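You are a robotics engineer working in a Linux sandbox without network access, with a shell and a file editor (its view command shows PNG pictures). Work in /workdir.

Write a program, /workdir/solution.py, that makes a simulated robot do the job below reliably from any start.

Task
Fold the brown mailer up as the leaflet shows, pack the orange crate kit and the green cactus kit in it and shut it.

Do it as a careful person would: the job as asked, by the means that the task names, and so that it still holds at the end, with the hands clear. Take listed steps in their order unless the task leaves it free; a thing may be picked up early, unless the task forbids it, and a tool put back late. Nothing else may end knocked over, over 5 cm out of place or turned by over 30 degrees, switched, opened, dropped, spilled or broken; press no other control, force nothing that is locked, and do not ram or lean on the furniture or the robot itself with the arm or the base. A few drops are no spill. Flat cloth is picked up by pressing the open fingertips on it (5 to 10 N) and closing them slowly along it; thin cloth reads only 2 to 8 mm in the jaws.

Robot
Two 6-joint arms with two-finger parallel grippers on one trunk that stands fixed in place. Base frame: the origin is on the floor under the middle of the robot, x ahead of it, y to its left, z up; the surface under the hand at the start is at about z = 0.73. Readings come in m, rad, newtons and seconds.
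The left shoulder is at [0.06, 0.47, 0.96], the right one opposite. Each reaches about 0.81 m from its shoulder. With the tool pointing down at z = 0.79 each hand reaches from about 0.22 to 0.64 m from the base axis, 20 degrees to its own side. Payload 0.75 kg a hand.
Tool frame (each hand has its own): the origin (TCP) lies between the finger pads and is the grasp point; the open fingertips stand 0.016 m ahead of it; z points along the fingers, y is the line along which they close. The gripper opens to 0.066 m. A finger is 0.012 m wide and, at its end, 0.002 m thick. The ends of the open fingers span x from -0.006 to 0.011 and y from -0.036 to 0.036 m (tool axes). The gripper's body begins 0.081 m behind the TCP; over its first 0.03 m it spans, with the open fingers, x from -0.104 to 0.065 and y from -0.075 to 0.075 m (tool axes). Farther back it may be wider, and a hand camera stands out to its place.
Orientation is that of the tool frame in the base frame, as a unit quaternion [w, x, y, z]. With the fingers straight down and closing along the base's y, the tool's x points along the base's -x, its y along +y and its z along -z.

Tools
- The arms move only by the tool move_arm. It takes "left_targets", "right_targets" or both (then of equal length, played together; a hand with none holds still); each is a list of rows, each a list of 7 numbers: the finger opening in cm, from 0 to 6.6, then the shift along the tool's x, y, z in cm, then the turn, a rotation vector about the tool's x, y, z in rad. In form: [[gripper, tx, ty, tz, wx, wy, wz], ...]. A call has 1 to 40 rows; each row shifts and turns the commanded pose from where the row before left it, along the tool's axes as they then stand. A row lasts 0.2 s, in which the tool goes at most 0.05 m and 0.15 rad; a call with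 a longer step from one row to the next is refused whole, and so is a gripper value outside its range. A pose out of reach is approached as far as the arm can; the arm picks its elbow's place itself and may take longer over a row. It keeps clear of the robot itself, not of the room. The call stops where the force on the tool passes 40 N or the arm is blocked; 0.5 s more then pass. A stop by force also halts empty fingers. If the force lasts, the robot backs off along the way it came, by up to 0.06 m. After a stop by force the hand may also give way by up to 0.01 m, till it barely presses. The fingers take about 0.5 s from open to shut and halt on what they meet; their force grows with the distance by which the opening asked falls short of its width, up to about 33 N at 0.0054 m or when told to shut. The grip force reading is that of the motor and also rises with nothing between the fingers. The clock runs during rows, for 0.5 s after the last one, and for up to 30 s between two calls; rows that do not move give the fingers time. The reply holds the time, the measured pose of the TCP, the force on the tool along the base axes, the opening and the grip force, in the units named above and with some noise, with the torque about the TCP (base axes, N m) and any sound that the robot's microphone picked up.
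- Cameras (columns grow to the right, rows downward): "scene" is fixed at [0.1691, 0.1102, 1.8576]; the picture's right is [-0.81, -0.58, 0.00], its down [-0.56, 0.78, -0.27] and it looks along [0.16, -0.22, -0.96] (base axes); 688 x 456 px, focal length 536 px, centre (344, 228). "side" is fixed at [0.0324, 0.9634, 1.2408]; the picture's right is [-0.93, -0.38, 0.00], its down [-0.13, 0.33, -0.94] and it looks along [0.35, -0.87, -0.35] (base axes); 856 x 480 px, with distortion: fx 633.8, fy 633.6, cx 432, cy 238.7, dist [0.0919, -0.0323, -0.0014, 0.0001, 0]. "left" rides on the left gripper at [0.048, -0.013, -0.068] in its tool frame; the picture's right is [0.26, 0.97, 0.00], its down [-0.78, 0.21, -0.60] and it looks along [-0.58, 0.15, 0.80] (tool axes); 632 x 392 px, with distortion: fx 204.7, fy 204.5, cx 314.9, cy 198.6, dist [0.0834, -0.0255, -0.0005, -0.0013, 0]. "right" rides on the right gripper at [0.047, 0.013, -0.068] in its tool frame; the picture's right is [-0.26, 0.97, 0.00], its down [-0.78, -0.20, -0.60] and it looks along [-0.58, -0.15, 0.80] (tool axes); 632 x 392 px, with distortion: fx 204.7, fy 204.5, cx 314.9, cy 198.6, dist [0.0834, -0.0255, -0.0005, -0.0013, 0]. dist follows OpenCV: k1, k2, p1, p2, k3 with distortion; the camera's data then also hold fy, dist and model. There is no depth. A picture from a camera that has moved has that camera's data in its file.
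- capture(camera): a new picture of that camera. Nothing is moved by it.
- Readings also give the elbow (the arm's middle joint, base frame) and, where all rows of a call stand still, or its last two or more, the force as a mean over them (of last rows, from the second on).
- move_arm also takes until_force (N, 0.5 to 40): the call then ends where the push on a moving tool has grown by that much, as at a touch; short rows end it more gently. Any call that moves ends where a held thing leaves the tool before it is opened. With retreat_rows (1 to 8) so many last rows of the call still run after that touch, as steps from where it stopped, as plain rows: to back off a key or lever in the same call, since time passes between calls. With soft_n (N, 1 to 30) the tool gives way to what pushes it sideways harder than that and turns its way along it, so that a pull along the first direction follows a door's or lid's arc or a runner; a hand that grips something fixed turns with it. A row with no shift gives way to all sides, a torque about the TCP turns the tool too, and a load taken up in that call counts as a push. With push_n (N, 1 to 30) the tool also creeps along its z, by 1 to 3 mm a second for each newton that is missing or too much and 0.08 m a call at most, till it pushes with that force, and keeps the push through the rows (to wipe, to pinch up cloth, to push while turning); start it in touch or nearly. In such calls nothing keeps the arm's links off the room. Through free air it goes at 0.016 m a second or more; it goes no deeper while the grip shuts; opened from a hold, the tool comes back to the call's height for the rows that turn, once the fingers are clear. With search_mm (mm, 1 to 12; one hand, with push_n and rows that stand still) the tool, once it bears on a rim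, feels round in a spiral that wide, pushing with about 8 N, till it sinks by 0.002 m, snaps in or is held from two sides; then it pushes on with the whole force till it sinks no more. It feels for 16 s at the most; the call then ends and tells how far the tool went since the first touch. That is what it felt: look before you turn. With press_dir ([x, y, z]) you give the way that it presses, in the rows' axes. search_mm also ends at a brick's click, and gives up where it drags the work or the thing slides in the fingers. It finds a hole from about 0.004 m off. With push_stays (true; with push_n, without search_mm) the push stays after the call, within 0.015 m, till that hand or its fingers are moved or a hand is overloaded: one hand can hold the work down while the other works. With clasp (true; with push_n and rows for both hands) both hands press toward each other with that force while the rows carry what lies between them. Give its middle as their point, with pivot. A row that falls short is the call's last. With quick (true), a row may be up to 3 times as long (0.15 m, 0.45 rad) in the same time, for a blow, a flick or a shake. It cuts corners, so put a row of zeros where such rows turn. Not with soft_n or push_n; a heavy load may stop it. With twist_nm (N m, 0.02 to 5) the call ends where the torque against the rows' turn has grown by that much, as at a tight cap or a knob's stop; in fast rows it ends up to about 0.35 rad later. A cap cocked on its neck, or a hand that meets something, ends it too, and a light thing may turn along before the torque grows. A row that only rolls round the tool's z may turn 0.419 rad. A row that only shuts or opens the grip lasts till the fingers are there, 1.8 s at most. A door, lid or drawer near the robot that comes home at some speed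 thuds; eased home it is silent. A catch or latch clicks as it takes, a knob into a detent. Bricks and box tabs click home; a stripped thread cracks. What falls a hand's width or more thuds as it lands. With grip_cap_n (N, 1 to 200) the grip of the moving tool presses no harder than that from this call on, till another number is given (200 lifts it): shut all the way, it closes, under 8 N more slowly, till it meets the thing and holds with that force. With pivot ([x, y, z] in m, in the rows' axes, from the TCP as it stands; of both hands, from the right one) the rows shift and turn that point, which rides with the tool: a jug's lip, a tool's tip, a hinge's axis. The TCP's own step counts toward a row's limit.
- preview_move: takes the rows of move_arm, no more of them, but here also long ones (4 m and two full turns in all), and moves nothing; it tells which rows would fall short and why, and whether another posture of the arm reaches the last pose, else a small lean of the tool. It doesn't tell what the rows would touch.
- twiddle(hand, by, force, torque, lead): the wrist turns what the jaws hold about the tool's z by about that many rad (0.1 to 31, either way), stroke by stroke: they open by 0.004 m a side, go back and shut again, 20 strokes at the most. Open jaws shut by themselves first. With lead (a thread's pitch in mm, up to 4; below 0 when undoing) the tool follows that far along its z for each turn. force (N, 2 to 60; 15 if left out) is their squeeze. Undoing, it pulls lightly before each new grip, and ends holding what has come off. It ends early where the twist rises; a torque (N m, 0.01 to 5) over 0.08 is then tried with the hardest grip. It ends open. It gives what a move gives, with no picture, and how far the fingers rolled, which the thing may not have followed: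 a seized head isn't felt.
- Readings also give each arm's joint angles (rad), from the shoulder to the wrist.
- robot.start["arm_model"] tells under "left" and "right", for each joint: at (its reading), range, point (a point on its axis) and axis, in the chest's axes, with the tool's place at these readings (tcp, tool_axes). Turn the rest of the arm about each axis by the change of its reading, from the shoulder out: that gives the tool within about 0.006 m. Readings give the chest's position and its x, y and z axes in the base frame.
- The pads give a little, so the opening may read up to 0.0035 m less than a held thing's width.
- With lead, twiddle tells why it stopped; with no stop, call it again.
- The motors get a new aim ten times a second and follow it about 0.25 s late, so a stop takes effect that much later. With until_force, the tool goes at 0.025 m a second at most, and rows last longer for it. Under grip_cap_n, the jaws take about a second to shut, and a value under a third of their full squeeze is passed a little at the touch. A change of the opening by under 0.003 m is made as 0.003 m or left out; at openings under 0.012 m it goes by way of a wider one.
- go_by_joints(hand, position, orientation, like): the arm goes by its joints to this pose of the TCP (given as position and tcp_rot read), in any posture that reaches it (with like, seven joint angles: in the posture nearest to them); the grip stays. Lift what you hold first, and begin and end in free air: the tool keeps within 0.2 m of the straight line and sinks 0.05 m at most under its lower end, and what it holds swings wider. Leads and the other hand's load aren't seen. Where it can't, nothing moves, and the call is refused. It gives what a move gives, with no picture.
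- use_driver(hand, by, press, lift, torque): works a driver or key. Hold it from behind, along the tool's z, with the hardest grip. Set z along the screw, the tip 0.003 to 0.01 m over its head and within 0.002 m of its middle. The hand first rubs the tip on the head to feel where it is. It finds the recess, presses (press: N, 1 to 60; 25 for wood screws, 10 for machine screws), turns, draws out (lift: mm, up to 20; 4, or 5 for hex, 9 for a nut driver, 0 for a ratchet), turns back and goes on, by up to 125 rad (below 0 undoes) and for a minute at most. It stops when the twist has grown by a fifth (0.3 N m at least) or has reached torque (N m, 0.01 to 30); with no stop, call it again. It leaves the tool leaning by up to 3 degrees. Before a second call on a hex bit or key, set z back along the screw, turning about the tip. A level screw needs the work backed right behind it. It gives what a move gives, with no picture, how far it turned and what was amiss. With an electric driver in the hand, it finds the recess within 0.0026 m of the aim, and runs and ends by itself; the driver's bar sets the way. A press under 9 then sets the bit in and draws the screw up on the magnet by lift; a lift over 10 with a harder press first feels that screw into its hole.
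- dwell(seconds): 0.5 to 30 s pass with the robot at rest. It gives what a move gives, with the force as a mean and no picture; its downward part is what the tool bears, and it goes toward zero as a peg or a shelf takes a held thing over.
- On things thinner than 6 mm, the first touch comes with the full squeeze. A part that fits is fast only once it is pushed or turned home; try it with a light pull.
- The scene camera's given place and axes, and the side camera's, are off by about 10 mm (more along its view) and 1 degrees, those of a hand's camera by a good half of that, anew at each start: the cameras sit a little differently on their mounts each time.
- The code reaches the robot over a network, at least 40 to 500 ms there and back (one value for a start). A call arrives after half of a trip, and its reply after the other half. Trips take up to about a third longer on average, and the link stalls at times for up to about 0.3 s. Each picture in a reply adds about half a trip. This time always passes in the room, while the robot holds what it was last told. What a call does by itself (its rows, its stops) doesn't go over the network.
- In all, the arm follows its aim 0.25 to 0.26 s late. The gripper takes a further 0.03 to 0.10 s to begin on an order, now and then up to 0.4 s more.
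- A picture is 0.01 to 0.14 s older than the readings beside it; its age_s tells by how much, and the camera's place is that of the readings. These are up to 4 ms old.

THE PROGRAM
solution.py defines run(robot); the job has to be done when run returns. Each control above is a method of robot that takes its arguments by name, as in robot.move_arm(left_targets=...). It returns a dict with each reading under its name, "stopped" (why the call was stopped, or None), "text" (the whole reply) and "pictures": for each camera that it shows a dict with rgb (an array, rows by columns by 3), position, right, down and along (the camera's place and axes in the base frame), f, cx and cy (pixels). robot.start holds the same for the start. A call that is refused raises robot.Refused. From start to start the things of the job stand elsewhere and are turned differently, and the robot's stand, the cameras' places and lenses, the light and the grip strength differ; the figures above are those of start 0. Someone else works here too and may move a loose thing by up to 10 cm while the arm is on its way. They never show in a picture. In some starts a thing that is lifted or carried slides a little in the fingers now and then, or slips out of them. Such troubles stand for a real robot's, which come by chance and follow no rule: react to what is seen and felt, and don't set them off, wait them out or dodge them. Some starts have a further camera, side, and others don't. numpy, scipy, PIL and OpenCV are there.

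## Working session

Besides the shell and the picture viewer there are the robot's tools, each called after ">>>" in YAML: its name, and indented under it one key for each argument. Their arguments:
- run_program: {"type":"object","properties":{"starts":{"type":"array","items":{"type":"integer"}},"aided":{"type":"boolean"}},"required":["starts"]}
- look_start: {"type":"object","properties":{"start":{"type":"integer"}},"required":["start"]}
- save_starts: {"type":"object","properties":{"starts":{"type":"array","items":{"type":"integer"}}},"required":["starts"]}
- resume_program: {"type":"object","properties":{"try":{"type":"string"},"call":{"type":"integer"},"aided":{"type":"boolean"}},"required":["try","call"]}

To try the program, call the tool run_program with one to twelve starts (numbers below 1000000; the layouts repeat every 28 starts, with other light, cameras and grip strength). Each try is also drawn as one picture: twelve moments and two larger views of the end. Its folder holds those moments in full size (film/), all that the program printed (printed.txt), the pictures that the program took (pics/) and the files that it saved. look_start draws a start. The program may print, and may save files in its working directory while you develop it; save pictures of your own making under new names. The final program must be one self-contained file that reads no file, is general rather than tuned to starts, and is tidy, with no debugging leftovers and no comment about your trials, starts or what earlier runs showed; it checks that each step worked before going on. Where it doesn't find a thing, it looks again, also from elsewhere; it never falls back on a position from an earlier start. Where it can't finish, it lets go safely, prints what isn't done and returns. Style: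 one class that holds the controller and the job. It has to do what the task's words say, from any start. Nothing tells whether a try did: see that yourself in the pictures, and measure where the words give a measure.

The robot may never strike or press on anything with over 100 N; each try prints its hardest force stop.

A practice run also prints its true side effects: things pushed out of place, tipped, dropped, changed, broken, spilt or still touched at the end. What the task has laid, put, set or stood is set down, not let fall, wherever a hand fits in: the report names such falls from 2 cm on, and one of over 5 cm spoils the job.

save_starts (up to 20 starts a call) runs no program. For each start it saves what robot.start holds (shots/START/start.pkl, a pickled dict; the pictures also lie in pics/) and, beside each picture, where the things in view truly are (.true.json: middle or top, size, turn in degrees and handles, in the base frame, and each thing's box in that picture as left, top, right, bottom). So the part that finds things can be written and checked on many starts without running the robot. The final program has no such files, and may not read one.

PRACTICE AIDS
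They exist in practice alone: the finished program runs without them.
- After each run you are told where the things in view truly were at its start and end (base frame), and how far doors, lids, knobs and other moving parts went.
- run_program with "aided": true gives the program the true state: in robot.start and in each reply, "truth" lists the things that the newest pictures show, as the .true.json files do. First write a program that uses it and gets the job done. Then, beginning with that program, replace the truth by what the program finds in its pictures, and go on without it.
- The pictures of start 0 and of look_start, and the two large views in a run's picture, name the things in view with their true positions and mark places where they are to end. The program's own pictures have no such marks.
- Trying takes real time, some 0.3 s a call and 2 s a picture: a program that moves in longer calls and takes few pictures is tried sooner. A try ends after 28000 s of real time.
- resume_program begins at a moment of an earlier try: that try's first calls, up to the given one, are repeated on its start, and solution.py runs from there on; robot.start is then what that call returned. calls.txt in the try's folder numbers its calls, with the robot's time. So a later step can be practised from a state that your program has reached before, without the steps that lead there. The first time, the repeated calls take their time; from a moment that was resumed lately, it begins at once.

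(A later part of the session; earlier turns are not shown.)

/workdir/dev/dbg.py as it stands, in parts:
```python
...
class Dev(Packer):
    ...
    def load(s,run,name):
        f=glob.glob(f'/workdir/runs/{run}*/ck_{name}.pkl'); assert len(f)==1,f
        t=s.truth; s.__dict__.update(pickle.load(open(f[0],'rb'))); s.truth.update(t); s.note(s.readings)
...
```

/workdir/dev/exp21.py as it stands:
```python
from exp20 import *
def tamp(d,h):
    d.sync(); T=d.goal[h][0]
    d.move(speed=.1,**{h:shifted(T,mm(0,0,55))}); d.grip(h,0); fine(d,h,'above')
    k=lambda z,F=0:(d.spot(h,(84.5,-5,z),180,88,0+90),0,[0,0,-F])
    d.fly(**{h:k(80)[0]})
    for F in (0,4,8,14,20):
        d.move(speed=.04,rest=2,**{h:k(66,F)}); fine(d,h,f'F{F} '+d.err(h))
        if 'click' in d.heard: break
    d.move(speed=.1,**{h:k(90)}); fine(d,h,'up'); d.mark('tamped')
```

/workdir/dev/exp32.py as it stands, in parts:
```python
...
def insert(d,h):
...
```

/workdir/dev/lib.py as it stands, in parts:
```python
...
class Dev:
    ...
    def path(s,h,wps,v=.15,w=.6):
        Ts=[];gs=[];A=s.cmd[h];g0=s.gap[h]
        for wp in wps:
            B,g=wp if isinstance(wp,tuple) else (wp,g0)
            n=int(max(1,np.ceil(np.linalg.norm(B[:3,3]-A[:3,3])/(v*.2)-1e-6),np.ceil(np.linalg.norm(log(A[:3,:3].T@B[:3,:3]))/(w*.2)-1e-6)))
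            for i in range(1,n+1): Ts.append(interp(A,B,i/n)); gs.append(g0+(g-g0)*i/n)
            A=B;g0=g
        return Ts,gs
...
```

```bash
cd /workdir; cat runs/072_start49/log.txt | tail -30; cat dev/dbg.py; cat dev/K dev/L
```

```text
327 607s held l e[ 5.9  1.4 -4.2] r[ 0.1 -1.2  0.6] F[-7.2  8.2 19.2] | 0.363 -0.022 0.731 -96.0 0 bw=91 fw=89 lfe=90 liw=98 llw=82 low=90 lwt=81 lid=22 rfe=90 riw=97 rlw=80 rwt=83 tf=34
330 613s  r e[ 0.3  0.3 -4.7] r[0.  0.1 0.3] F[10.1 13.6  1.1] g65.9 | 0.363 -0.022 0.731 -96.0 0 bw=91 fw=89 lfe=90 liw=98 llw=82 low=90 lwt=81 lid=21 riw=97 rlw=79 row=90 rwt=83 tf=42
331 614s  r e[0.7 1.  0.3] r[ 0.5 -0.6  0.1] F[1.2 2.8 4.5] g65.9 | 0.363 -0.022 0.731 -96.0 0 bw=91 fw=89 lfe=90 liw=98 llw=83 low=90 lwt=81 lid=22 riw=97 rlw=79 row=90 rwt=83 tf=56
332 615s  r e[2.7 0.3 3.1] r[ 0.5 -0.6 -0.3] F[0.8 1.2 5.9] g56.3 | 0.363 -0.022 0.731 -96.0 0 bw=91 fw=89 lfe=90 liw=98 llw=83 low=90 lwt=81 lid=22 riw=97 rlw=80 row=90 rwt=83 tf=72
333 616s  r e[2.9 1.5 4.1] r[ 0.9 -0.5  0.1] F[ 1.4 -0.5  7.2] g44.7 | 0.363 -0.022 0.731 -96.0 0 bw=90 fw=89 lfe=90 liw=98 llw=83 low=90 lwt=81 lid=23 riw=97 rlw=80 row=90 rwt=83 tf=94
334 618s  r e[6.3 1.  7.4] r[ 0.8 -0.6 -0.1] F[7.6 7.5 5.3] g48.0 | 0.363 -0.022 0.731 -96.0 0 bw=90 fw=89 lfe=90 liw=98 llw=83 low=90 lwt=82 lid=24 riw=96 rlw=80 row=90 rwt=83 tf=105
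335 619s  r e[11.5  1.  12.2] r[ 1.5 -1.6 -0.4] F[7.6 5.4 6.5] g45.6 | 0.363 -0.022 0.731 -96.0 0 bw=91 fw=89 lfe=90 liw=92 llw=84 low=90 lwt=88 lid=26 riw=92 rlw=81 row=90 rwt=89 tf=115
336 620s  r e[15.1  1.  17. ] r[ 1.8 -1.6 -0.6] F[7.4 5.6 9.4] g46.1 | 0.363 -0.022 0.731 -96.0 0 bw=91 fw=89 lfe=90 liw=88 llw=85 low=90 lwt=92 lid=27 riw=88 rlw=82 row=90 rwt=93 tf=121
336 620s JAM | 0.363 -0.022 0.731 -96.0 0 bw=91 fw=89 lfe=90 liw=88 llw=85 low=90 lwt=92 lid=27 riw=88 rlw=82 row=90 rwt=93 tf=121
337 621s  r e[11.8  1.2 15.3] r[ 1.5 -1.8 -0.3] F[7.2 1.  9.6] g46.5 | 0.363 -0.022 0.731 -96.0 0 bw=91 fw=90 lfe=90 liw=86 llw=86 low=90 lwt=94 lid=30 riw=85 rlw=83 row=90 rwt=95 tf=119
   STOPPED stopped in row 2 (right hand): the held thing left the tool; the commanded pose is now the measured one
339 625s  r e[-18.9   9.8   2.7] r[-0.   0.1  2.1] F[-0.4 -5.3  2.7] g44.7 | 0.363 -0.023 0.731 -97.0 0 bw=91 fw=90 lfe=90 liw=86 llw=88 low=90 lwt=94 lid=53 riw=85 rlw=88 row=90 rwt=95 tf=84
340 626s  r e[-27.   12.8  -0.9] r[-0.4  0.5  2.8] F[ 1.7 -1.9  3.4] g44.5 | 0.363 -0.023 0.731 -97.0 0 bw=91 fw=90 lfe=90 liw=86 llw=88 low=90 lwt=94 lid=59 riw=85 rlw=88 row=90 rwt=95 tf=68
341 627s  r e[-15.4   8.9  -0.8] r[0.3 0.4 1.7] F[-2.8  0.9 -1.8] g44.4 | 0.363 -0.023 0.731 -97.0 0 bw=91 fw=90 lfe=90 liw=86 llw=88 low=90 lwt=93 lid=55 riw=85 rlw=88 row=90 rwt=95 tf=91
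342 628s  r e[-7.4  7.9  1.6] r[0.6 0.6 0.7] F[1.8 9.2 2.5] g44.4 | 0.363 -0.023 0.731 -97.0 0 bw=91 fw=90 lfe=90 liw=86 llw=88 low=90 lwt=93 lid=56 riw=85 rlw=88 row=90 rwt=95 tf=106
343 629s  r e[-4.7  7.5  5.1] r[ 0.8 -0.5  1. ] F[-2.5 -4.9  5.6] g46.1 | 0.363 -0.023 0.731 -97.0 0 bw=91 fw=90 lfe=90 liw=86 llw=88 low=90 lwt=93 lid=58 riw=85 rlw=88 row=90 rwt=95 tf=107
344 631s  r e[-2.7  6.7  4.7] r[ 0.9 -0.4  0.7] F[0.2 1.8 6.3] g48.3 | 0.363 -0.023 0.731 -97.0 0 bw=91 fw=90 lfe=90 liw=86 llw=88 low=90 lwt=93 lid=63 riw=85 rlw=88 row=90 rwt=95 tf=107
CHECKPOINT in call 344 clock 630.6
346 632s  r e[3.8 2.4 1.4] r[ 0.4 -0.5  0.3] F[ 6.7 10.2 -1.6] g65.9 | 0.363 -0.023 0.731 -97.0 0 bw=91 fw=90 lfe=90 liw=86 llw=88 low=90 lwt=93 lid=63 riw=85 rlw=88 row=90 rwt=95 tf=106
347 633s  r e[9.6 2.  8.7] r[ 0.9 -1.1 -0.3] F[-2.7 -7.5  4.3] g65.9 | 0.363 -0.024 0.731 -97.0 0 bw=91 fw=90 lfe=90 liw=86 llw=88 low=90 lwt=93 lid=65 riw=85 rlw=88 row=90 rwt=95 tf=105
348 634s  r e[9.2 2.  6.6] r[ 0.6 -1.  -0.2] F[-3.8 -8.9  5.1] g65.9 | 0.363 -0.024 0.731 -97.0 0 bw=91 fw=90 lfe=90 liw=86 llw=89 low=90 lwt=93 lid=76 riw=85 rlw=88 row=90 rwt=95 tf=101
349 636s  r e[7.6 1.6 5.3] r[ 0.4 -0.9 -0.4] F[-3.  -6.9  7.9] g65.9 | 0.363 -0.024 0.731 -97.0 0 bw=91 fw=90 lfe=90 liw=86 llw=89 low=90 lwt=93 lid=82 riw=85 rlw=88 row=90 rwt=95 tf=96
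350 637s  r e[7.7 1.7 5. ] r[ 0.5 -0.9 -0.3] F[ 2.7  4.2 12.8] g65.9 | 0.363 -0.024 0.731 -97.0 0 bw=91 fw=90 lfe=90 liw=86 llw=89 low=90 lwt=93 lid=82 riw=85 rlw=88 row=90 rwt=95 tf=96
351 638s up | 0.363 -0.024 0.731 -97.0 0 bw=91 fw=90 lfe=90 liw=86 llw=89 low=90 lwt=93 lid=82 riw=85 rlw=88 row=90 rwt=95 tf=97
352 640s shut | 0.363 -0.024 0.732 -97.0 0 bw=91 fw=90 lfe=90 liw=86 llw=89 low=90 lwt=93 lid=82 riw=85 rlw=88 row=90 rwt=95 tf=97
353 651s later | 0.363 -0.024 0.732 -97.0 0 bw=91 fw=90 lfe=90 liw=86 llw=89 low=90 lwt=93 lid=82 riw=85 rlw=88 row=90 rwt=95 tf=97
CHECKPOINT shut call 355 clock 650.8
import pickle,os,glob,time
from core import *
import core
np.set_printoptions(precision=1,suppress=True,linewidth=170)
class Spy:
    def __init__(s,robot,dev): s._r=robot; s._d=dev; s.start=robot.start; s.Refused=robot.Refused
    def __getattr__(s,n):
        f=getattr(s._r,n)
        def g(**k):
            r=f(**k); s._d.spy(n,k,r); return r
        return g
def start_no(): return int(os.getcwd().split('start')[-1].split('_')[0])
class Dev(Packer):
    def __init__(s,robot):
        s.out=open('log.txt','w'); s.truth={}; s.seen={}; s.log=[]; s.pics={}; s.ncall=0; s.tagname=''
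        s.spy('start',{},robot.start); Packer.__init__(s,Spy(robot,s))
    def p(s,*a): print(*a,file=s.out,flush=True)
    def spy(s,n,k,r):
        if n!='start': s.ncall+=1
        if 'truth' in r:
            s.seen={t['name'].replace('brown mailer ',''):t for t in r['truth']}; s.truth.update(s.seen)
        if r.get('stopped'): s.p('   STOPPED',r['stopped'][:110])
        for l in r.get('text','').split('\n'):
            if any(w in l for w in('sound','heard','short','click','reach')): s.p('   TEXT',l[:200])
        if n=='capture':
            c=k['camera']; p=r['pictures'][c]; name=f'{len(s.pics):02d}{s.tagname}_{c}'
            s.pics[name]=dict(p,truth=r.get('truth'),alltruth=dict(s.truth),joints={h:s.joints[h].copy() for h in HANDS},state=s.state.copy(),spread=s.spread.copy(),fold=dict(s.fold),tcp={h:s.read_tcp(h) for h in HANDS},gaps={h:s.readings[h+'_finger_gap'] for h in HANDS},shoulder=s.shoulder)
            cv2.imwrite(f'p_{name}.png',p['rgb'][:,:,::-1])
        else: s.log.append({a:b for a,b in r.items() if a not in('pictures','text','arm_model')})
    def pic(s,c,tag=''):
        s.tagname=tag; p=s.robot.capture(camera=c)['pictures'][c]; s.tagname=''; return p
    def save(s): pickle.dump((s.log,s.pics),open('log.pkl','wb'))
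    def angles(s):
        return ' '.join(f"{''.join(w[0] for w in n.split()) if ' ' in n else n}={t['now']:.0f}" for n,t in sorted(s.seen.items()) if 'now' in t and abs(t['now'])>.5)
    def true_box(s):
        t=s.truth['brown mailer']; return pose([*t['centre'][:2],.73],turn(2,t['yaw']))
    def q(s,tag=''):
        m=s.truth.get('brown mailer',{}); s.p(f"{s.ncall} {s.readings['clock']:.0f}s",tag,'|',*m.get('centre',[]),m.get('yaw'),m.get('tilt'),s.angles())
    def err(s,h):
        T=s.tip(h);G=s.goal[h][0]; return f"{h[0]} e{(T-G)[:3,3]*1000} r{np.degrees(rotvec(T[:3,:3]@G[:3,:3].T))} F{np.array(s.readings[h+'_ft_force'])}"
    SKIP=('robot','out','log','pics','readings','truth','seen')
    def mark(s,name):
        pickle.dump({k:v for k,v in s.__dict__.items() if k not in s.SKIP}|{'truth':s.truth},open(f'ck_{name}.pkl','wb')); s.p(f'CHECKPOINT {name} call {s.ncall} clock {s.readings["clock"]}')
    def load(s,run,name):
        f=glob.glob(f'/workdir/runs/{run}*/ck_{name}.pkl'); assert len(f)==1,f
        t=s.truth; s.__dict__.update(pickle.load(open(f[0],'rb'))); s.truth.update(t); s.note(s.readings)
def lean(az,el,roll=0):
    """tool pointing toward azimuth az, el below level; roll 0: hand camera underneath/behind, rail level"""
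    return turn(2,az)@turn(1,90+el)@turn(2,roll)
def _probe(s,tag): s.q(tag); s.p('     ',s.err('left'),'|',s.err('right'))
Dev.probe=_probe
def _dwell(s,t): s.note(s.robot.dwell(seconds=t))
Dev.dwell=_dwell
def _sync(s,reset=False):
    """stand-in for a look: moves the estimate by what the box has truly moved"""
    m=s.truth['brown mailer']; t=np.array([*m['centre'][:2],rad(m['yaw'])])
    if reset: s.gauge=s.state[-3:]-t; s.gauge[2]=0
    else: s.state[-3:]=t+s.gauge
Dev.sync=_sync
LONG={'front':'front wall','back':'back wall','lid':'lid','tuck':'tuck flap'}
for h in HANDS: LONG.update({f'{h} outer':f'{h} outer wall',f'{h} top':f'{h} wall top',f'{h} inner':f'{h} inner wall',f'{h} wing':f'{h} lid wing',f'{h} front ear':f'{h} front ear',f'{h} back ear':f'{h} back ear'})
def _readfold(s,*names):
    for n in names or LONG:
        if LONG[n] in s.truth: s.fold[n]=s.truth[LONG[n]]['now']
Dev.readfold=_readfold
_move=Packer.move
def _strict(s,*a,**k):
    ok=_move(s,*a,**k)
    if not ok and getattr(s,'strict',True): s.q('ABORT'); raise RuntimeError('move')
    return ok
Dev.move=_strict
#!/bin/bash
# compact log without the wall angles
/workdir/dev/L "$@" | sed -E 's/ ([lr](ow|wt|iw|be|fe))=[-0-9]+//g' | cut -c1-170
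#!/bin/bash
# L run [from] [to]: compact log
f=$(ls -d /workdir/runs/$(printf %03d ${1%%_*})_*${2:-}* | head -1)/log.txt
sed -E 's/ r\[[^]]*\]//g; s/\[ +/[/g; s/ +/ /g; s/ \]/]/g; s/ 0\.73[12] / /' $f | cut -c1-230 | sed -n "${3:-1},${4:-400}p"
```

View /workdir/runs/072_start49/p_02_right.png

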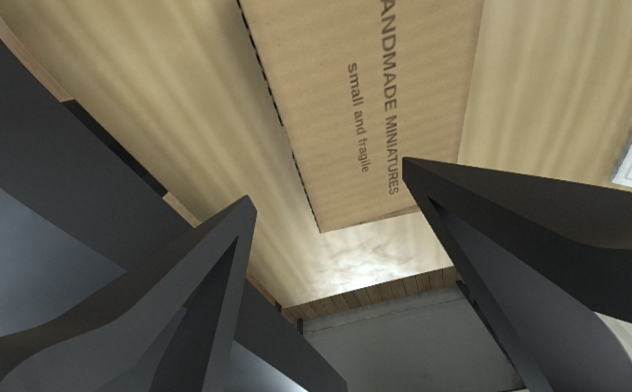

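```bash
cd /workdir; cat src/a_base.py src/b_mailer.py src/l_init.py src/m_motion.py src/o_hands.py
```

```text
import re

import cv2
import numpy as np
from scipy.spatial.transform import Rotation

inv = np.linalg.inv
norm = np.linalg.norm
rad = np.radians

HANDS = ("left", "right")
SIDE = {"left": -1, "right": 1}      # which end of the mailer a hand works at
TABLE = 0.73

# The arm: link lengths, and how its soft joints give and stick.
UPPER_ARM, FOREARM, HAND, UPPER_ARM_BEND = 0.3058, 0.3, 0.1998, 0.1974
FINGERTIP = np.array([0.003, 0.0, 0.0163])                      # from the TCP
GIVE = 1 / np.array([43.0, 265.0, 227.0, 78.0, 37.0, 10.4])     # rad per N m
STICK = np.array([5.5, 11.0, 9.0, 0.0, 4.0, 0.0]) / 1000        # rad
OPEN = 0.066


def rot(vector):
    return cv2.Rodrigues(np.array(vector, float))[0]


def rotvec(matrix):
    return Rotation.from_matrix(matrix).as_rotvec()


def turn(axis, degrees):
    """Rotation about x, y or z (axis 0, 1 or 2)."""
    return rot(np.eye(3)[axis] * rad(degrees))


def facing(azimuth, slope, roll):
    """A tool that points toward an azimuth and down by a slope. At roll 0 its camera is underneath."""
    return turn(2, azimuth) @ turn(1, 90 + slope) @ turn(2, roll)


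def pose(position=(0, 0, 0), rotation=np.eye(3)):
    result = np.eye(4)
    result[:3, :3], result[:3, 3] = rotation, position
    return result


def nudge(six):
    return pose(six[:3], rot(six[3:]))


def apply(frame, points):
    return np.asarray(points) @ frame[:3, :3].T + frame[:3, 3]


def shifted(frame, by):
    return pose(frame[:3, 3] + by, frame[:3, :3])


def between(a, b, share):
    swing = rotvec(a[:3, :3].T @ b[:3, :3])
    return pose(a[:3, 3] + share * (b - a)[:3, 3], a[:3, :3] @ rot(share * swing))


def apart(a, b):
    """Distance and angle between two poses."""
    return norm((b - a)[:3, 3]), norm(rotvec(a[:3, :3].T @ b[:3, :3]))


def unit(vector):
    return np.asarray(vector, float) / norm(vector)


def mm(*values):
    return np.array(values, float) / 1000


def wrap(angle):
    return (angle + np.pi) % (2 * np.pi) - np.pi


def forward(q):
    """Pose of the fingertips' middle, from the shoulder, and its position Jacobian."""
    waist = rot([0, 0, q[0]])
    elbow = waist @ rot([0, q[1] + UPPER_ARM_BEND, 0]) @ [0, 0, UPPER_ARM]
    fore = waist @ rot([0, q[1] + q[2], 0])
    wrist = elbow + fore[:, 2] * FOREARM
    rolled = fore @ rot([0, 0, q[3]])
    tool = rolled @ rot([0, q[4], 0]) @ rot([0, 0, q[5]])
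    tip = wrist + tool @ (FINGERTIP + [0, 0, HAND])
    axes = [waist[:, 2], waist[:, 1], waist[:, 1], fore[:, 2], rolled[:, 1], tool[:, 2]]
    levers = tip - np.array([np.zeros(3), np.zeros(3), elbow, wrist, wrist, wrist])
    return pose(tip, tool), np.cross(axes, levers).T


def inverse(tip, near=None):
    """Joint angles that give this fingertip pose: the wrist bent forward, or as near to `near` as can be."""
    tool = tip[:3, :3]
    wrist = tip[:3, 3] - tool @ (FINGERTIP + [0, 0, HAND])
    cosine = (wrist @ wrist - UPPER_ARM ** 2 - FOREARM ** 2) / (2 * UPPER_ARM * FOREARM)
    bend = np.arccos(np.clip(cosine, -1, 1))
    lean = np.arctan2(norm(wrist[:2]), wrist[2]) - np.arctan2(
        FOREARM * np.sin(bend), UPPER_ARM + FOREARM * np.cos(bend))
    waist = np.arctan2(wrist[1], wrist[0])
    m = (rot([0, 0, waist]) @ rot([0, lean + bend, 0])).T @ tool
    angles = np.array([np.arctan2(m[1, 2], m[0, 2]), np.arccos(np.clip(m[2, 2], -1, 1)),
                       np.arctan2(m[2, 1], -m[2, 0])])
    flipped = wrap(angles * [1, -1, 1] + [np.pi, 0, np.pi])
    best = angles if near is None else min(angles, flipped, key=lambda a: np.abs(a - near[3:]).sum())
    return np.r_[waist, lean - UPPER_ARM_BEND, bend + UPPER_ARM_BEND, best]
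# The mailer's own frame lies under the middle of its floor: x to the right, y to the lid.
# A panel: the panel it hangs on, a point and the axis of its crease, its outline in the flat blank (mm).
def mirrored(half):
    return half + [(-x, y) for x, y in half[::-1]]


def make_panels():
    panels = {
        "floor": (None, (0, 0), (0, 0), mirrored([(88, -56.5), (88, 56.5)])),
        "front": ("floor", (0, -56.5), (-1, 0),
                  mirrored([(3, -109.5), (8, -112), (11, -120), (85, -120), (85, -56.5)])),
        "back": ("floor", (0, 56.5), (1, 0), mirrored([(85, 56.5), (85, 119.5)])),
        "lid": ("back", (0, 119.5), (1, 0), mirrored([(76.5, 119.5), (76.5, 229.5)])),
        "tuck": ("lid", (0, 229.5), (1, 0),
                 mirrored([(73, 229.5), (73, 264), (71, 274), (66, 280), (60, 284), (51, 286)])),
    }
    ear = [(85, 59.5), (134, 59.5), (138, 64), (138, 101), (113, 115), (85, 117)]
    wing = [(76.5, 122), (90, 124), (100, 130), (112, 142), (122, 154), (132, 169), (132, 203), (76.5, 222)]
    for hand, side in SIDE.items():
        for name, parent, outline in (
                ("outer", "floor", [(88, -57), (151, -57), (151, 57), (88, 57)]),
                ("top", hand + " outer", [(151, -53.5), (158, -53.5), (158, 53.5), (151, 53.5)]),
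                ("inner", hand + " top", [(158, -53.5), (220, -50.5), (220, 50.5), (158, 53.5)]),
                ("front ear", "front", [(x, -y) for x, y in ear]),
                ("back ear", "back", ear),
                ("wing", "lid", wing)):
            panels[f"{hand} {name}"] = (parent, (side * outline[0][0], 0), (0, -side),
                                        [(side * x, y) for x, y in outline])
    return panels


PANELS = make_panels()
CARD = 0.003


def own(hand, name):
    """A panel's full name: of a pair, the one on this hand's side."""
    return name if name in PANELS else f"{hand} {name}"


def panel_frames(fold):
    """For each panel, the map from the flat blank to where the crease angles (degrees) put it."""
    frames = {}
    for name, (parent, point, axis, _) in PANELS.items():
        crease = mm(*point, 1.5)
        swing = pose(crease, rot(np.r_[axis, 0] * rad(fold.get(name, 0)))) @ pose(-crease)
        frames[name] = frames[parent] @ swing if parent else np.eye(4)
    return frames


def folded(name, point, fold):
    """Where a point of a panel (mm, in the flat blank) goes with these crease angles."""
    return apply(panel_frames(fold)[name], np.divide(point, 1000)) * 1000


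def corners(name, height=CARD):
    outline = np.array(PANELS[name][3]) / 1000
    return np.c_[outline, np.full(len(outline), height)]


# The flat blank as it looks from above, on a grid.
CELL = 0.0015
GRID = np.dstack(np.meshgrid(np.arange(-170, 171) * CELL, np.arange(-100, 214) * CELL, CARD))


def painted(outlines):
    """Share of each grid cell that these outlines (mm) cover."""
    fine = 4
    image = np.zeros((GRID.shape[0] * fine, GRID.shape[1] * fine), np.uint8)
    for outline in outlines:
        cells = (np.array(outline) / 1000 - GRID[0, 0, :2]) / CELL
        cv2.fillPoly(image, [np.round((cells * fine + (fine - 1) / 2) * 16).astype(np.int32)], 255, shift=4)
    return cv2.resize(image, GRID.shape[1::-1], interpolation=cv2.INTER_AREA).astype(np.float32) / 255


def blur(image, sigma):
    return cv2.GaussianBlur(image, (0, 0), sigma)


def make_template():
    """Pinkness and brightness of the blank: card is pinker than wood, creases and slots are dark."""
    def bar(x0, x1, y0, y1):
        return [(x0, y0), (x1, y0), (x1, y1), (x0, y1)]

    creases = [bar(-half, half, y - 2, y + 2) for half, y in ((88, -56.5), (88, 56.5), (77, 119.5), (73, 229.5))]
    slots, slits = [], []
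    for s in (-1, 1):
        creases += [bar(s * x - 2, s * x + 2, y0, y1) for x, y0, y1 in (
            (88, -57, 57), (151, -55, 55), (158, -54, 54), (85, 59, 118), (85, -118, -59), (76.5, 122, 222))]
        for t in (-1, 1):
            slots.append(bar(s * 78.7, s * 83.3, t * 18, t * 42))
            slits.append(bar(s * 86, s * 135, t * 57.3, t * 59.2))
    card = painted([panel[3] for panel in PANELS.values()] + slits)
    crease = blur(painted(creases), 1)
    return card + 0.5 * crease, -0.12 * crease - 0.5 * painted(slots + slits)


TEMPLATE = make_template()
class Init:
    def __init__(self, robot):
        self.robot = robot
        self.heard = ""
        self.state = np.zeros(len(SPREAD))
        self.spread = np.diag(SPREAD ** 2)
        self.fold = {}
        self.setup_arms()
class Motion:
    def setup_arms(self):
        self.readings = self.robot.start
        model = self.readings["arm_model"]
        self.shoulder = {h: pose(np.add(self.readings["chest position"], model[h]["point"][1])) for h in HANDS}
        self.joints = {}
        self.trail = {h: np.array([STICK, -STICK]) for h in HANDS}    # behind the aim, either way
        self.way = {h: np.zeros(6) for h in HANDS}
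        self.note(self.readings)
        self.aim = {h: self.read_tcp(h) for h in HANDS}
        self.goal = {h: (self.tip(h), OPEN, np.zeros(3)) for h in HANDS}
        self.planned = dict(self.joints)

    def note(self, reply):
        self.readings = reply
        for h in HANDS:
            self.joints[h] = inverse(inv(self.shoulder[h]) @ self.read_tcp(h) @ pose(FINGERTIP),
                                     np.delete(reply[h + "_joint angles"], 2))

    def read_tcp(self, hand):
        w, x, y, z = self.readings[hand + "_tcp_rot"]
        return pose(self.readings[hand + "_position"], Rotation.from_quat([x, y, z, w]).as_matrix())

    def tip(self, hand, joints=None, state=None):
        """Where the fingertips' middle truly is."""
        offset, stand, _ = (self.state if state is None else state)[PART[hand]].reshape(3, 6)
        return self.shoulder[hand] @ nudge(stand) @ forward((self.joints[hand] if joints is None else joints) + offset)[0]

    def sampled(self, hand, keys, speed, spin):
        """The way through the key frames (pose, opening, force), cut into rows."""
        rows, last = [], self.goal[hand]
        for key in keys:
            key = key if isinstance(key, tuple) else (key,)
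            frame = key[0]
            gap = key[1] if len(key) > 1 and key[1] is not None else last[1]
            force = np.array(key[2], float) if len(key) > 2 else np.zeros(3)
            distance, angle = apart(last[0], frame)
            count = int(np.ceil(max(distance / speed / 0.2, angle / spin / 0.2, norm(force - last[2]) / 8, 0.5)))
            for share in np.arange(1, count + 1) / count:
                rows.append((between(last[0], frame, share), last[1] + share * (gap - last[1]),
                             last[2] + share * (force - last[2])))
            last = (frame, gap, force)
        return rows

    def aims(self, hand, rows):
        """What to command so that the soft, sticking joints follow these rows."""
        shoulder, q, way = self.shoulder[hand], self.planned[hand], self.way[hand]
        offset, stand, _ = self.state[PART[hand]].reshape(3, 6)
        for frame, gap, force in rows:
            wanted = inverse(inv(shoulder @ nudge(stand)) @ frame, q + offset) - offset
            load = GIVE * (forward(wanted)[1].T @ force)
            way = np.clip(way + wrap(wanted - q) / 0.002, -1, 1)
            q = wanted
            up, down = self.trail[hand]
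            trail = (up + down) / 2 + way * (up - down) / 2
            yield shoulder @ forward(q + load + trail)[0] @ pose(-FINGERTIP), gap, q, way

    def move(self, speed=0.2, spin=0.65, rest=0, free=False, grip=None, **paths):
        """Plays the hands' paths together. Returns whether they were played in full."""
        rows = {h: self.sampled(h, p if isinstance(p, list) else [p], speed, spin) for h, p in paths.items()}
        count = max(map(len, rows.values())) + rest
        plans = {h: list(self.aims(h, r + r[-1:] * (count - len(r)))) for h, r in rows.items()}
        still = {h: (self.aim[h], self.goal[h][1]) for h in HANDS}
        for h in plans:
            self.goal[h], self.planned[h], self.way[h] = rows[h][-1], *plans[h][-1][2:]
        whole = self.play([still | {h: plans[h][i][:2] for h in plans} for i in range(count)], list(plans), grip)
        if not whole:
            for h in HANDS if self.readings["stopped"] else plans:
                self.aim[h], self.planned[h] = self.read_tcp(h), self.joints[h]
                self.goal[h] = (self.tip(h), self.goal[h][1], np.zeros(3))
        elif free:
            for h in plans:
                _, _, q, way = plans[h][-1]
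                error = np.clip(wrap(q - self.joints[h]), -0.01, 0.01) * (STICK > 0)
                self.trail[h] += 0.35 * error * np.array([way > 0.9, way < -0.9])
        return whole

    def play(self, stations, hands, grip):
        """Commands these poses and openings in turn. Card that slides out from between the jaws is no reason to stop."""
        options = {} if grip is None else {"grip_cap_n": grip}
        while stations:
            table, leads_to = {h: [] for h in hands}, []
            for i, station in enumerate(stations):
                sizes = [apart(self.aim[h], station[h][0]) for h in hands]
                parts = int(np.ceil(max(max(d / 0.049, a / 0.148, 0.5) for d, a in sizes)))
                if len(leads_to) + parts > 40:
                    break
                leads_to += [i] * parts
                for h in hands:
                    start, (end, gap) = self.aim[h], station[h]
                    for share in np.arange(1, parts + 1) / parts:
                        here = between(start, end, share)
                        step = inv(self.aim[h]) @ here
                        table[h].append([min(max(gap * 100, 0), 6.6), *step[:3, 3] * 100, *rotvec(step[:3, :3])])
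                        self.aim[h] = here
            reply = self.robot.move_arm(**{h + "_targets": t for h, t in table.items()}, **options)
            self.note(reply)
            self.heard += reply["text"]
            slid = re.search(r"row (\d+).*left the tool", reply["stopped"] or "")
            if slid:
                self.aim = {h: self.read_tcp(h) for h in HANDS}
                stations, hands, options = stations[leads_to[min(int(slid[1]), len(leads_to)) - 1]:], HANDS, {}
            elif reply["stopped"] or "short" in reply["text"] or "out of reach" in reply["text"]:
                return False
            else:
                stations = stations[leads_to[-1] + 1:]
        return True

    def grip(self, hand, gap, cap=200):
        """Works the jaws alone and waits for them. Returns their opening."""
        self.goal[hand] = (self.goal[hand][0], gap, self.goal[hand][2])
        still = [[gap * 100, 0, 0, 0, 0, 0, 0]]
        self.note(self.robot.move_arm(**{hand + "_targets": still * 2}, grip_cap_n=cap))
        self.heard += self.readings["text"]
        return self.readings[hand + "_finger_gap"]
class Hands:
    def spot(self, hand, point, azimuth=180, slope=90, roll=90):
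        """A fingertip pose in the mailer's frame (mm, degrees), given for the right hand, mirrored for the left."""
        mirror = np.diag([SIDE[hand], 1, 1])
        return self.mailer() @ pose(mirror @ mm(*point), mirror @ facing(azimuth, slope, roll) @ np.diag([1, SIDE[hand], 1]))

    def toward(self, hand, vector):
        """A direction in the mailer's frame, given for the right hand, in base axes."""
        return self.mailer()[:3, :3] @ np.multiply(vector, [SIDE[hand], 1, 1])

    def route(self, hand, frames):
        """These poses, with more between them so that the wrist's joints turn evenly and it never passes straight."""
        back = inv(self.shoulder[hand])
        last = self.goal[hand][0]
        q = inverse(back @ last, self.planned[hand])
        for frame in frames:
            end = inverse(back @ frame)
            count = int(np.abs(end - q)[3:].max() / 0.4) + 1
            for share in np.arange(1, count) / count:
                here, joints = back @ between(last, frame, share), q + share * (end - q)
                for _ in range(6):
                    here[:3, :3] = between(here, forward(joints)[0], 0.6)[:3, :3]
                    joints[:3] = inverse(here)[:3]
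                yield self.shoulder[hand] @ pose(here[:3, 3], forward(joints)[0][:3, :3])
            yield frame
            last, q = frame, end

    def fly(self, gap=None, **goals):
        """A move through free air."""
        paths = {h: [(frame, gap) for frame in self.route(h, g if isinstance(g, list) else [g])]
                 for h, g in goals.items()}
        return self.move(speed=0.24, spin=0.72, free=True, **paths)

    def hold(self, hand, frame, force=16):
        """Presses the shut fingers on the card."""
        self.fly(gap=0, **{hand: shifted(frame, mm(0, 0, 25))})
        return self.move(speed=0.06, **{hand: [frame, (frame, 0, [0, 0, -force])]})

    def lift(self, *hands, by=60):
        """Takes the force off, then rises."""
        return self.move(speed=0.15, **{h: [self.goal[h][0], shifted(self.goal[h][0], mm(0, 0, by))] for h in hands})

    def drag(self, hand, by):
        """Slides the mailer under the hand that holds it."""
        frame, gap, force = self.goal[hand]
        start, end = self.tip(hand), shifted(frame, by)
        pull = force - 0.4 * force[2] * unit(by)
        self.move(speed=0.1, **{hand: [(frame, gap, pull), (end, gap, pull), (end, gap, force)]})
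        self.state[PART["mailer"]][:2] += (self.tip(hand) - start)[:2, 3]
        self.doubt(0.004, 2)

    def on(self, hand, name, point, change):
        """Where a point of a panel (mm, in the flat blank) goes if some creases change; all as for the right hand."""
        mirror = np.array([SIDE[hand], 1, 1])
        fold = self.fold | {own(hand, key): angle for key, angle in change.items()}
        return folded(own(hand, name), point * mirror, fold) * mirror

    def swinger(self, hand, name, place, roll, slope=79, pitch=0):
        """Makes key frames that put the outer pad's tip under a panel, at a radius and angle about its crease."""
        _, point, axis, _ = PANELS[own("right", name)]
        out = np.array([-axis[1], axis[0], 0])
        crease = np.r_[point + place * np.abs(axis), 0]
        azimuth = np.degrees(np.arctan2(-out[1], -out[0]))

        def key(radius, angle, height=0.0, push=0.0, gap=OPEN):
            root, tip = self.on(hand, name, crease + np.outer([0, radius], out), {name: angle})
            frame = self.spot(hand, tip + [0, 0, height], azimuth, slope, roll) @ pose(rotation=turn(1, pitch))
            across = frame[:3, 1] * np.sign(frame[2, 1])
            return shifted(frame, across * gap / 2), gap, self.toward(hand, push * unit(root - tip))
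        return key

    def pry(self, hand, holder, key, reach, degrees, squeeze=9):
        """Lifts a flat panel by its edge: the pad stands on the table, presses on the edge and swings up with it."""
        self.fly(gap=OPEN, **{hand: key(reach + 6, 0, 25)[0]})
        self.move(speed=0.04, **{hand: [key(reach + 6, 0, -2.5), key(reach + 1, 0, -2.5)]})
        frame, gap, force = self.goal[holder]

        def braced(*keys):
            return {hand: list(keys), holder: [(frame, gap, force - 0.8 * k[2] * [1, 1, 0]) for k in keys]}

        self.move(**braced(*[key(reach, 0, -2, push) for push in np.linspace(0, squeeze, 4)[1:]]))
        self.probe("pressed")
        self.move(**braced(*[key(reach, angle, 0, squeeze) for angle in np.linspace(5, degrees, int(degrees / 6))]))
        self.probe("pried")
        self.move(**braced(key(reach, degrees), key(reach + 10, degrees, 4), key(reach + 20, degrees, 8)))

    def probe(self, tag):
        pass
```

```bash
cd /workdir; cat > /tmp/a.py <<'E'
import sys,pickle; sys.path.insert(0,'dev')
import numpy as np
ck=pickle.load(open('runs/072_start49/ck_shut.pkl','rb'))
T=ck['truth']; m=T['brown mailer']; a=np.radians(m['yaw'])
R=np.array([[np.cos(a),-np.sin(a)],[np.sin(a),np.cos(a)]])
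for n,t in T.items():
    if 'kit' in n or 'inside' in n or 'place' in n or n=='brown mailer': print(n,{k:v for k,v in t.items() if k not in('name','box')}); 
    if 'kit' in n: print('   in mailer',(R.T@(np.array(t['centre'][:2])-m['centre'][:2]))*1000,t['yaw']-m['yaw'])
print(list(T))
E
python3 /tmp/a.py; cat dev/exp22.py
```

```text
brown mailer {'centre': [0.363, -0.024, 0.732], 'size': [0.176, 0.113, 0.003], 'yaw': -97.0, 'tilt': 0, 'foot_top_z': [0.73, 0.733]}
orange crate kit {'centre': [0.349, -0.051, 0.741], 'size': [0.085, 0.05, 0.017], 'yaw': 174.0, 'tilt': 0, 'foot_top_z': [0.733, 0.75]}
   in mailer [ 28.5049169  -10.60517385] 271.0
inside {'top': [0.368, -0.018, 0.733], 'size': [0.132, 0.086], 'yaw': -96.0}
green cactus kit {'centre': [0.355, 0.004, 0.742], 'size': [0.075, 0.045, 0.018], 'yaw': 173.0, 'tilt': 0, 'foot_top_z': [0.733, 0.751]}
   in mailer [-26.8163375  -11.35271083] 270.0
['brown mailer', 'orange crate kit', 'inside', 'green cactus kit', 'pink-potted cactus', 'blue-potted cactus', 'yellow-potted cactus', 'red-potted cactus', 'white-potted cactus', 'black-potted cactus', 'bare slate base', 'front wall', 'right outer wall', 'back wall', 'right front ear', 'right wall top', 'left outer wall', 'left wall top', 'right inner wall', 'left inner wall', 'right back ear', 'left back ear', 'left front ear', 'left lid wing', 'right lid wing', 'lid', 'tuck flap', 'mailer leaflet']
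from exp21 import *
BOX={'back':88,'lid':-8,'front':89}|{f'{h} {n}':a for h in HANDS for n,a in (('front ear',90),('back ear',90),('outer',90),('top',82),('inner',98))}
def clear_off(d):
    d.sync(); d.fly(left=d.spot('left',(200,-30,150),180,85,90)); d.drag('right',np.r_[.37-d.state[-3],-.025-d.state[-2],0]); d.q('dragged'); d.lift('right',by=90); d.sync()
    d.fly(left=d.spot('left',(170,-30,150),180,85,90),right=[d.spot('right',(120,-20,150),180,75,150),d.spot('right',(200,-20,150),180,85,90)]); d.fold=dict(BOX)
def pack(d,h,kit,x,slope=72,roll=0,y=-10):
    c,yaw,width=kit; M=d.mailer(); hold=inv(M)@d.spot(h,(0,y,7),90,slope,roll)
    put=M@pose(mm(x,0,3))@hold
    q=lambda T:inverse(inv(d.shoulder[h])@T)
    get=min((pose([*c[:2],TABLE],turn(2,yaw+a))@hold for a in(-90,90)),key=lambda T:abs(q(T)[5]-q(put)[5]))
    up=lambda T,z:shifted(T,mm(0,0,z))
    d.fly(gap=OPEN,**{h:[up(get,110),up(get,35)]}); d.move(speed=.08,rest=1,**{h:get}); g=d.grip(h,0,12); d.q(f'gripped {g} '+d.err(h))
    d.move(**{h:up(get,110)}); d.sync(); put=d.mailer()@pose(mm(x,0,3))@hold
    d.fly(**{h:[shifted(put@pose(mm(0,0,-95)),d.toward(h,mm(180,-20,0))),put@pose(mm(0,0,-85))]}); d.move(speed=.08,rest=2,**{h:up(put,-1)}); d.q('down '+d.err(h))
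    d.grip(h,width+.007); d.move(speed=.1,**{h:put@pose(mm(0,0,-95))}); d.q('packed')
def kit(d,n):
    t=d.truth[n]; d.p(n,t['centre'],t['yaw'],t['tilt']); return t['centre'],t['yaw'],t['size'][1]
def packing(d):
    clear_off(d); pack(d,'left',kit(d,'orange crate kit'),25); pack(d,'left',kit(d,'green cactus kit'),-30)
    d.fly(left=d.spot('left',(200,-20,170),180,85,90)); kit(d,'orange crate kit'); kit(d,'green cactus kit'); d.pic('scene'); d.mark('packed')
def tuck(d,h,top=110,heading=190,up=-1):
    d.sync(); d.readfold('back','lid','tuck')
    at=lambda a,back=0:nip(d,h,'tuck',(57,254),heading,{'tuck':a},up,back)
    d.fly(gap=.045,**{h:[shifted(at(0,70),mm(0,0,20)),at(0,50)]}); d.move(speed=.1,**{h:at(0)}); d.q('at '+d.err(h)); d.pic(h); d.grip(h,0); d.q('pinched '+G(d,h)+d.err(h))
    steps(d,[at(a) for a in np.linspace(0,top,12)[1:]],4,hand=h); r=.6*(top-15)
    steps(d,[at(a) for a in np.linspace(top,r,6)[1:]],6,hand=h); d.grip(h,.03); d.move(speed=.15,**{h:at(r,70)}); d.q('tucked'); d.fold['tuck']=r
    d.fly(**{h:d.spot(h,(200,20,200),180,70,45)}); d.mark('tucked')
def wings(d,heading=242,top=100):
    d.sync(); d.readfold('back','lid','tuck','left wing','right wing')
    at=lambda h,a,back=0:nip(d,h,'wing',(114,184),heading,{'wing':a},back=back)
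    w={h:d.fold.get(own(h,'wing'),0) for h in HANDS}
    d.fly(gap=.04,**{h:[at(h,w[h],55),at(h,w[h])] for h in HANDS}); d.move(rest=5,**{h:(at(h,w[h]),0) for h in HANDS}); d.q('pinched '+G(d,'left')+G(d,'right'))
    r=.6*(top-15)
    for h in HANDS:
        steps(d,[at(h,a) for a in np.linspace(w[h],top,10)[1:]],5,hand=h); steps(d,[at(h,a) for a in np.linspace(top,r,6)[1:]],6,hand=h); d.fold[own(h,'wing')]=r
    d.move(rest=3,**{h:(at(h,r),.03) for h in HANDS}); d.move(speed=.15,**{h:at(h,r,55) for h in HANDS}); d.q('winged'); d.mark('winged')

def all1(d): packing(d); tuck(d,'right'); wings(d)
```

```bash
cd /workdir; cat dev/exp18.py; sed -n '/^def steps/,/^def /p' dev/exp2.py; sed -n '/^def hold2/,/^def /p' dev/exp6.py; sed -n '/^def guard/,/^def /p' dev/exp27.py; cat dev/D; sed -n '/^def G/,/^def /p' dev/exp8.py;  sed -n '/^def e2/,/^def /p' dev/exp7.py
```

```text
from exp17 import *
def okey(d,h,phi,sl,over,push=0):
    R=np.array([88,1.5])+63*e2(phi)+1.5*e2(phi-90); B=R-over*e2(max(sl,phi)); B[1]=max(B[1],1.5)
    return jaw(d,h,B,sl,57,push*e2(phi+90))
def tilt(d,h):
    d.sync(); d.readfold(own(h,'top'),own(h,'outer')); p0=d.fold[own(h,'outer')]; d.fold[own(h,'top')]=0; k=lambda *a:okey(d,h,*a)
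    T=k(p0,44,6)[0]
    d.fly(gap=.057,**{h:[shifted(T,d.toward(h,mm(70,0,40))),shifted(T,d.toward(h,mm(45,0,12)))]}); d.move(speed=.06,**{h:shifted(T,d.toward(h,mm(12,0,-3)))})
    steps(d,[k(p0,44,6),k(p0+10,44,8,1),k(40,44,10,1.5),k(55,46,12,1.5),k(70,50,13,1.5),k(76,52,14,1.5)],6,hand=h,tag='up')
    steps(d,[k(55,46,12),k(40,44,10),k(22,44,10)],3,hand=h,tag='back')
def holdback(d,h,F=10,top=93):
    d.lift(h,by=100)
    d.fly(gap=.04,**{h:[d.spot(h,(70,-40,140),180,85,150),d.spot(h,(90,-40,140),180,90,0),pinchpose(d,h,(85,-20,115))]})
    d.sync(); ear='back ear'; d.readfold('back',own(h,ear)); b0=d.fold['back']
    def at(b,z=0,x=0): return pinchpose(d,h,d.on(h,ear,(85+38,56.5+30,1.5),{'back':b,ear:90})+[x,0,z]+[0,-.18*z,0],b-70)
    d.fly(gap=.056,**{h:[at(b0,45,3),at(b0,0,3)]}); d.move(**{h:(at(b0),.012)}); d.grip(h,0); d.q('pinched '+G(d,h)+d.err(h))
    d.move(speed=.05,spin=.4,rest=1,**{h:[(at(a),0,[0,0,-F*j/3]) for j,a in enumerate(np.linspace(b0,top,4))]}); d.q('pulled '+d.err(h)); d.mark('held')
def roll(d,h):
    d.sync(); k=lambda *a:okey(d,h,*a)
    steps(d,[k(40,44,10,1.5),k(55,46,12,1.5),k(70,50,13,1.5),k(82,54,14,2),k(91,57,16,2.5)],3,hand=h,tag='up'); d.mark(h+'up')
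    J=lambda z,sl,g,Fz=0,Fx=-1:jaw(d,h,(89.5,z),sl,g,(Fx,Fz))
    steps(d,[J(42,64,55,-1.5),J(36,70,52,-2),J(28,76,44,-2),J(22,82,33,-2),J(18,87,23,-2,0),J(16,90,16,-2,0)],1,hand=h,tag='in',rest=1,speed=.04); d.mark(h+'in')
    T=J(16,90,10)[0]; d.move(rest=8,grip=6,**{h:(T,0,[0,0,-3])}); d.q('shut '+G(d,h))
    d.move(rest=2,**{h:(T,0,[0,0,-12])}); d.q('down '+G(d,h)); d.mark(h+'shut'); d.pic(h)
    if 'click' in d.heard: d.move(**{h:T}); d.grip(h,.03); d.q('opened '+G(d,h)); d.pic(h); d.mark(h+'opened')
def jaw(d,h,B,sl,g,F=(0,0)):
    m=np.add(B,g/2*e2(sl+90)); y=np.interp(sl,[58,85],[-16,-9])
    return d.spot(h,(m[0],y,m[1]),180,sl,90)@pose(rotation=turn(1,np.interp(sl,[50,80],[-5,-21]))),g/1000,d.toward(h,[F[0],0,F[1]])
def roll(d,h):
    d.sync(); k=lambda *a:okey(d,h,*a)
    steps(d,[k(30,44,10),k(40,44,10,1.5),k(55,46,12,1.5),k(70,50,13,1.5),k(82,54,14,2),k(91,57,16,2.5)],3,hand=h,tag='up'); d.mark(h+'up')
    J=lambda z,sl,g,Fz=0,Fx=-1:jaw(d,h,(89.5,z),sl,g,(Fx,Fz))
    steps(d,[J(43,64,50,-1.5),J(38,70,44,-2),J(33,76,36,-2),J(30,82,27,-2),J(28,87,20,-2,0),J(28,90,15,-2,0)],1,hand=h,tag='in',rest=1,speed=.04); d.mark(h+'in')
    T=J(28,90,10)[0]; d.move(rest=8,grip=6,**{h:(T,0,[0,0,-3])}); d.q('shut '+G(d,h))
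    d.move(rest=2,**{h:(T,0,[0,0,-12])}); d.q('down '+G(d,h)); d.mark(h+'shut'); d.pic(h)
    if 'click' in d.heard: d.move(**{h:T}); d.grip(h,.03); d.q('opened '+G(d,h)); d.pic(h); d.mark(h+'opened')
def nip(d,h,name,point,heading,change={},up=1,back=0):
    """tool in the plane of a panel, pointing along heading (flat blank), pads on its faces"""
    z=np.r_[e2(heading),0]; y=np.array([0,0,up]); M=np.diag([SIDE[h],1,1])
    F=panel_frames(d.fold|{own(h,k):a for k,a in change.items()})[own(h,name)]
    return d.mailer()@F@pose(M@(mm(*point,1.5)-z*back/1000),M@np.c_[np.cross(y,z),y,z]@np.diag([1,SIDE[h],1]))
def unwing(d,h):
    T=d.goal[h][0]; d.fly(**{h:[shifted(T,d.toward(h,mm(70,0,10))),d.spot(h,(190,20,170),180,70,45)]})
    d.sync(); d.readfold('back','lid',own(h,'wing')); w=d.fold[own(h,'wing')]
    at=lambda a,back=0:nip(d,h,'wing',(112,186),242,{'wing':a},back=back)
    d.fly(gap=.04,**{h:[at(w,50),at(w)]}); d.grip(h,0); d.q('pinched '+G(d,h)+d.err(h))
    steps(d,[at(a) for a in np.linspace(w,-38,8)],4,hand=h); steps(d,[at(a) for a in(-20,-5)],4,hand=h); d.grip(h,.04); d.q('let go')
    d.fly(**{h:[at(-5,50),d.spot(h,(190,20,170),180,70,45)]}); d.readfold(own(h,'wing'),'lid'); d.sync()
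    T=okey(d,h,22,44,10)[0]; d.fly(gap=.057,**{h:[shifted(T,d.toward(h,mm(70,0,30))),shifted(T,d.toward(h,mm(25,0,0)))]}); d.mark('unwinged')
def rollin(d,h):
    d.sync(); J=lambda z,sl,g,Fz=0,Fx=-1:jaw(d,h,(89.5,z),sl,g,(Fx,Fz))
    steps(d,[J(43,64,50,-1.5),J(38,70,44,-2),J(33,76,36,-2),J(30,82,27,-2),J(28,87,20,-2,0),J(28,90,15,-2,0)],2,hand=h,tag='in',rest=1,speed=.04); d.mark(h+'in')
    T=J(28,90,10)[0]; d.move(rest=8,grip=6,**{h:(T,0,[0,0,-3])}); d.q('shut '+G(d,h))
    d.move(rest=2,**{h:(T,0,[0,0,-12])}); d.q('down '+G(d,h)); d.mark(h+'shut'); d.pic(h)
    if 'click' in d.heard: d.move(**{h:T}); d.grip(h,.03); d.q('opened '+G(d,h)); d.pic(h); d.mark(h+'opened')
def finish(d,h):
    T=d.goal[h][0]; d.move(**{h:(T,0,[0,0,-3])})
    for cap in (8,11,15,200):
        d.move(rest=4,grip=cap,**{h:(T,0,[0,0,-3])}); d.q(f'cap{cap} '+G(d,h)); d.p([round(d.truth[LONG[own(h,n)]]['now'],1) for n in('outer','top','inner','front')])
        if 'click' in d.heard: break
    d.mark('tight')
    if 'click' not in d.heard:
        for a in (6,12,-6,-12):
            d.move(rest=2,**{h:(T@pose(rotation=turn(0,a)),0,[0,0,-8])}); d.q(f'rock{a} '+G(d,h)); d.p([round(d.truth[LONG[own(h,n)]]['now'],1) for n in('outer','top','inner','front')])
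            if 'click' in d.heard: break
    d.move(**{h:T}); d.grip(h,.03); d.q('opened '+G(d,h)); d.pic(h); d.pic('left'); d.mark(h+'opened')
def fine(d,h,tag): d.q(tag+' '+G(d,h)+str([round(d.truth['brown mailer '[:0]+n]['now'],1) for n in(h+' outer wall',h+' wall top',h+' inner wall')]))
def finish(d,h):
    T=d.goal[h][0]; d.move(**{h:(T,0,[0,0,-3])})
    for g in (.016,.0125,.009,0):
        d.grip(h,g); fine(d,h,f'gap{g}')
        if 'click' in d.heard: break
    d.mark('tight')
    if 'click' not in d.heard:
        for a in (6,12,-6,-12):
            d.move(rest=2,**{h:(T@pose(rotation=turn(0,a)),0,[0,0,-8])}); fine(d,h,f'rock{a}')
            if 'click' in d.heard: break
    d.move(**{h:T}); d.grip(h,.03); d.q('opened '+G(d,h)); d.pic(h); d.pic('left'); d.mark(h+'opened')
def steps(d,keys,n,speed=.07,tag='',hand='right',**k):
    for i in range(0,len(keys),n): d.move(speed=speed,**{hand:keys[i:i+n]},**k); d.q(tag+' '+d.err(hand)+f" g{d.readings[hand+'_finger_gap']*1000:.1f}")
def pinch_wing(d,lean,y=180):
def hold2(d,h,frame,gap=.04,force=18):
    d.fly(gap=gap,**{h:shifted(frame,mm(0,0,25))}); d.move(speed=.06,**{h:[frame,(frame,gap,[0,0,-force])]})
def lever(d,h,name,place,roll,reach,tops=(26,36,36),grip=15,down=19):
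def guard(d,*hs,lim=12):
    for h in hs:
        if apart(d.tip(h),d.goal[h][0])[0]>lim/1000: d.q('JAM'); raise RuntimeError
def wings(d,heading=257,lid=44,tilt=9,top=93,pt=(112,190)):
#!/bin/bash
# dev/D module 'setup' 'code'...   dry run without finger-contact noise
m=$1; shift
X=$m python3 /workdir/tmp/d2.py "d.readings['right_grasp_force']=0;d.readings['left_grasp_force']=0" "$@" 2>&1 | sed -E 's/ [lr].f[+-]\/[a-z]+=[-0-9]+//g' | awk '(NF>4 && !/^==/) || /Error/' | cut -c1-170
def G(d,h): return f"g{d.readings[h+'_finger_gap']*1000:.1f} f{d.readings[h+'_grasp_force']} "
def stand(d,h,holder=(2,-8,180,64,180),top=100):
def e2(a): return np.array([np.cos(rad(a)),np.sin(rad(a))])
def chain(phi,t,i,s):
```

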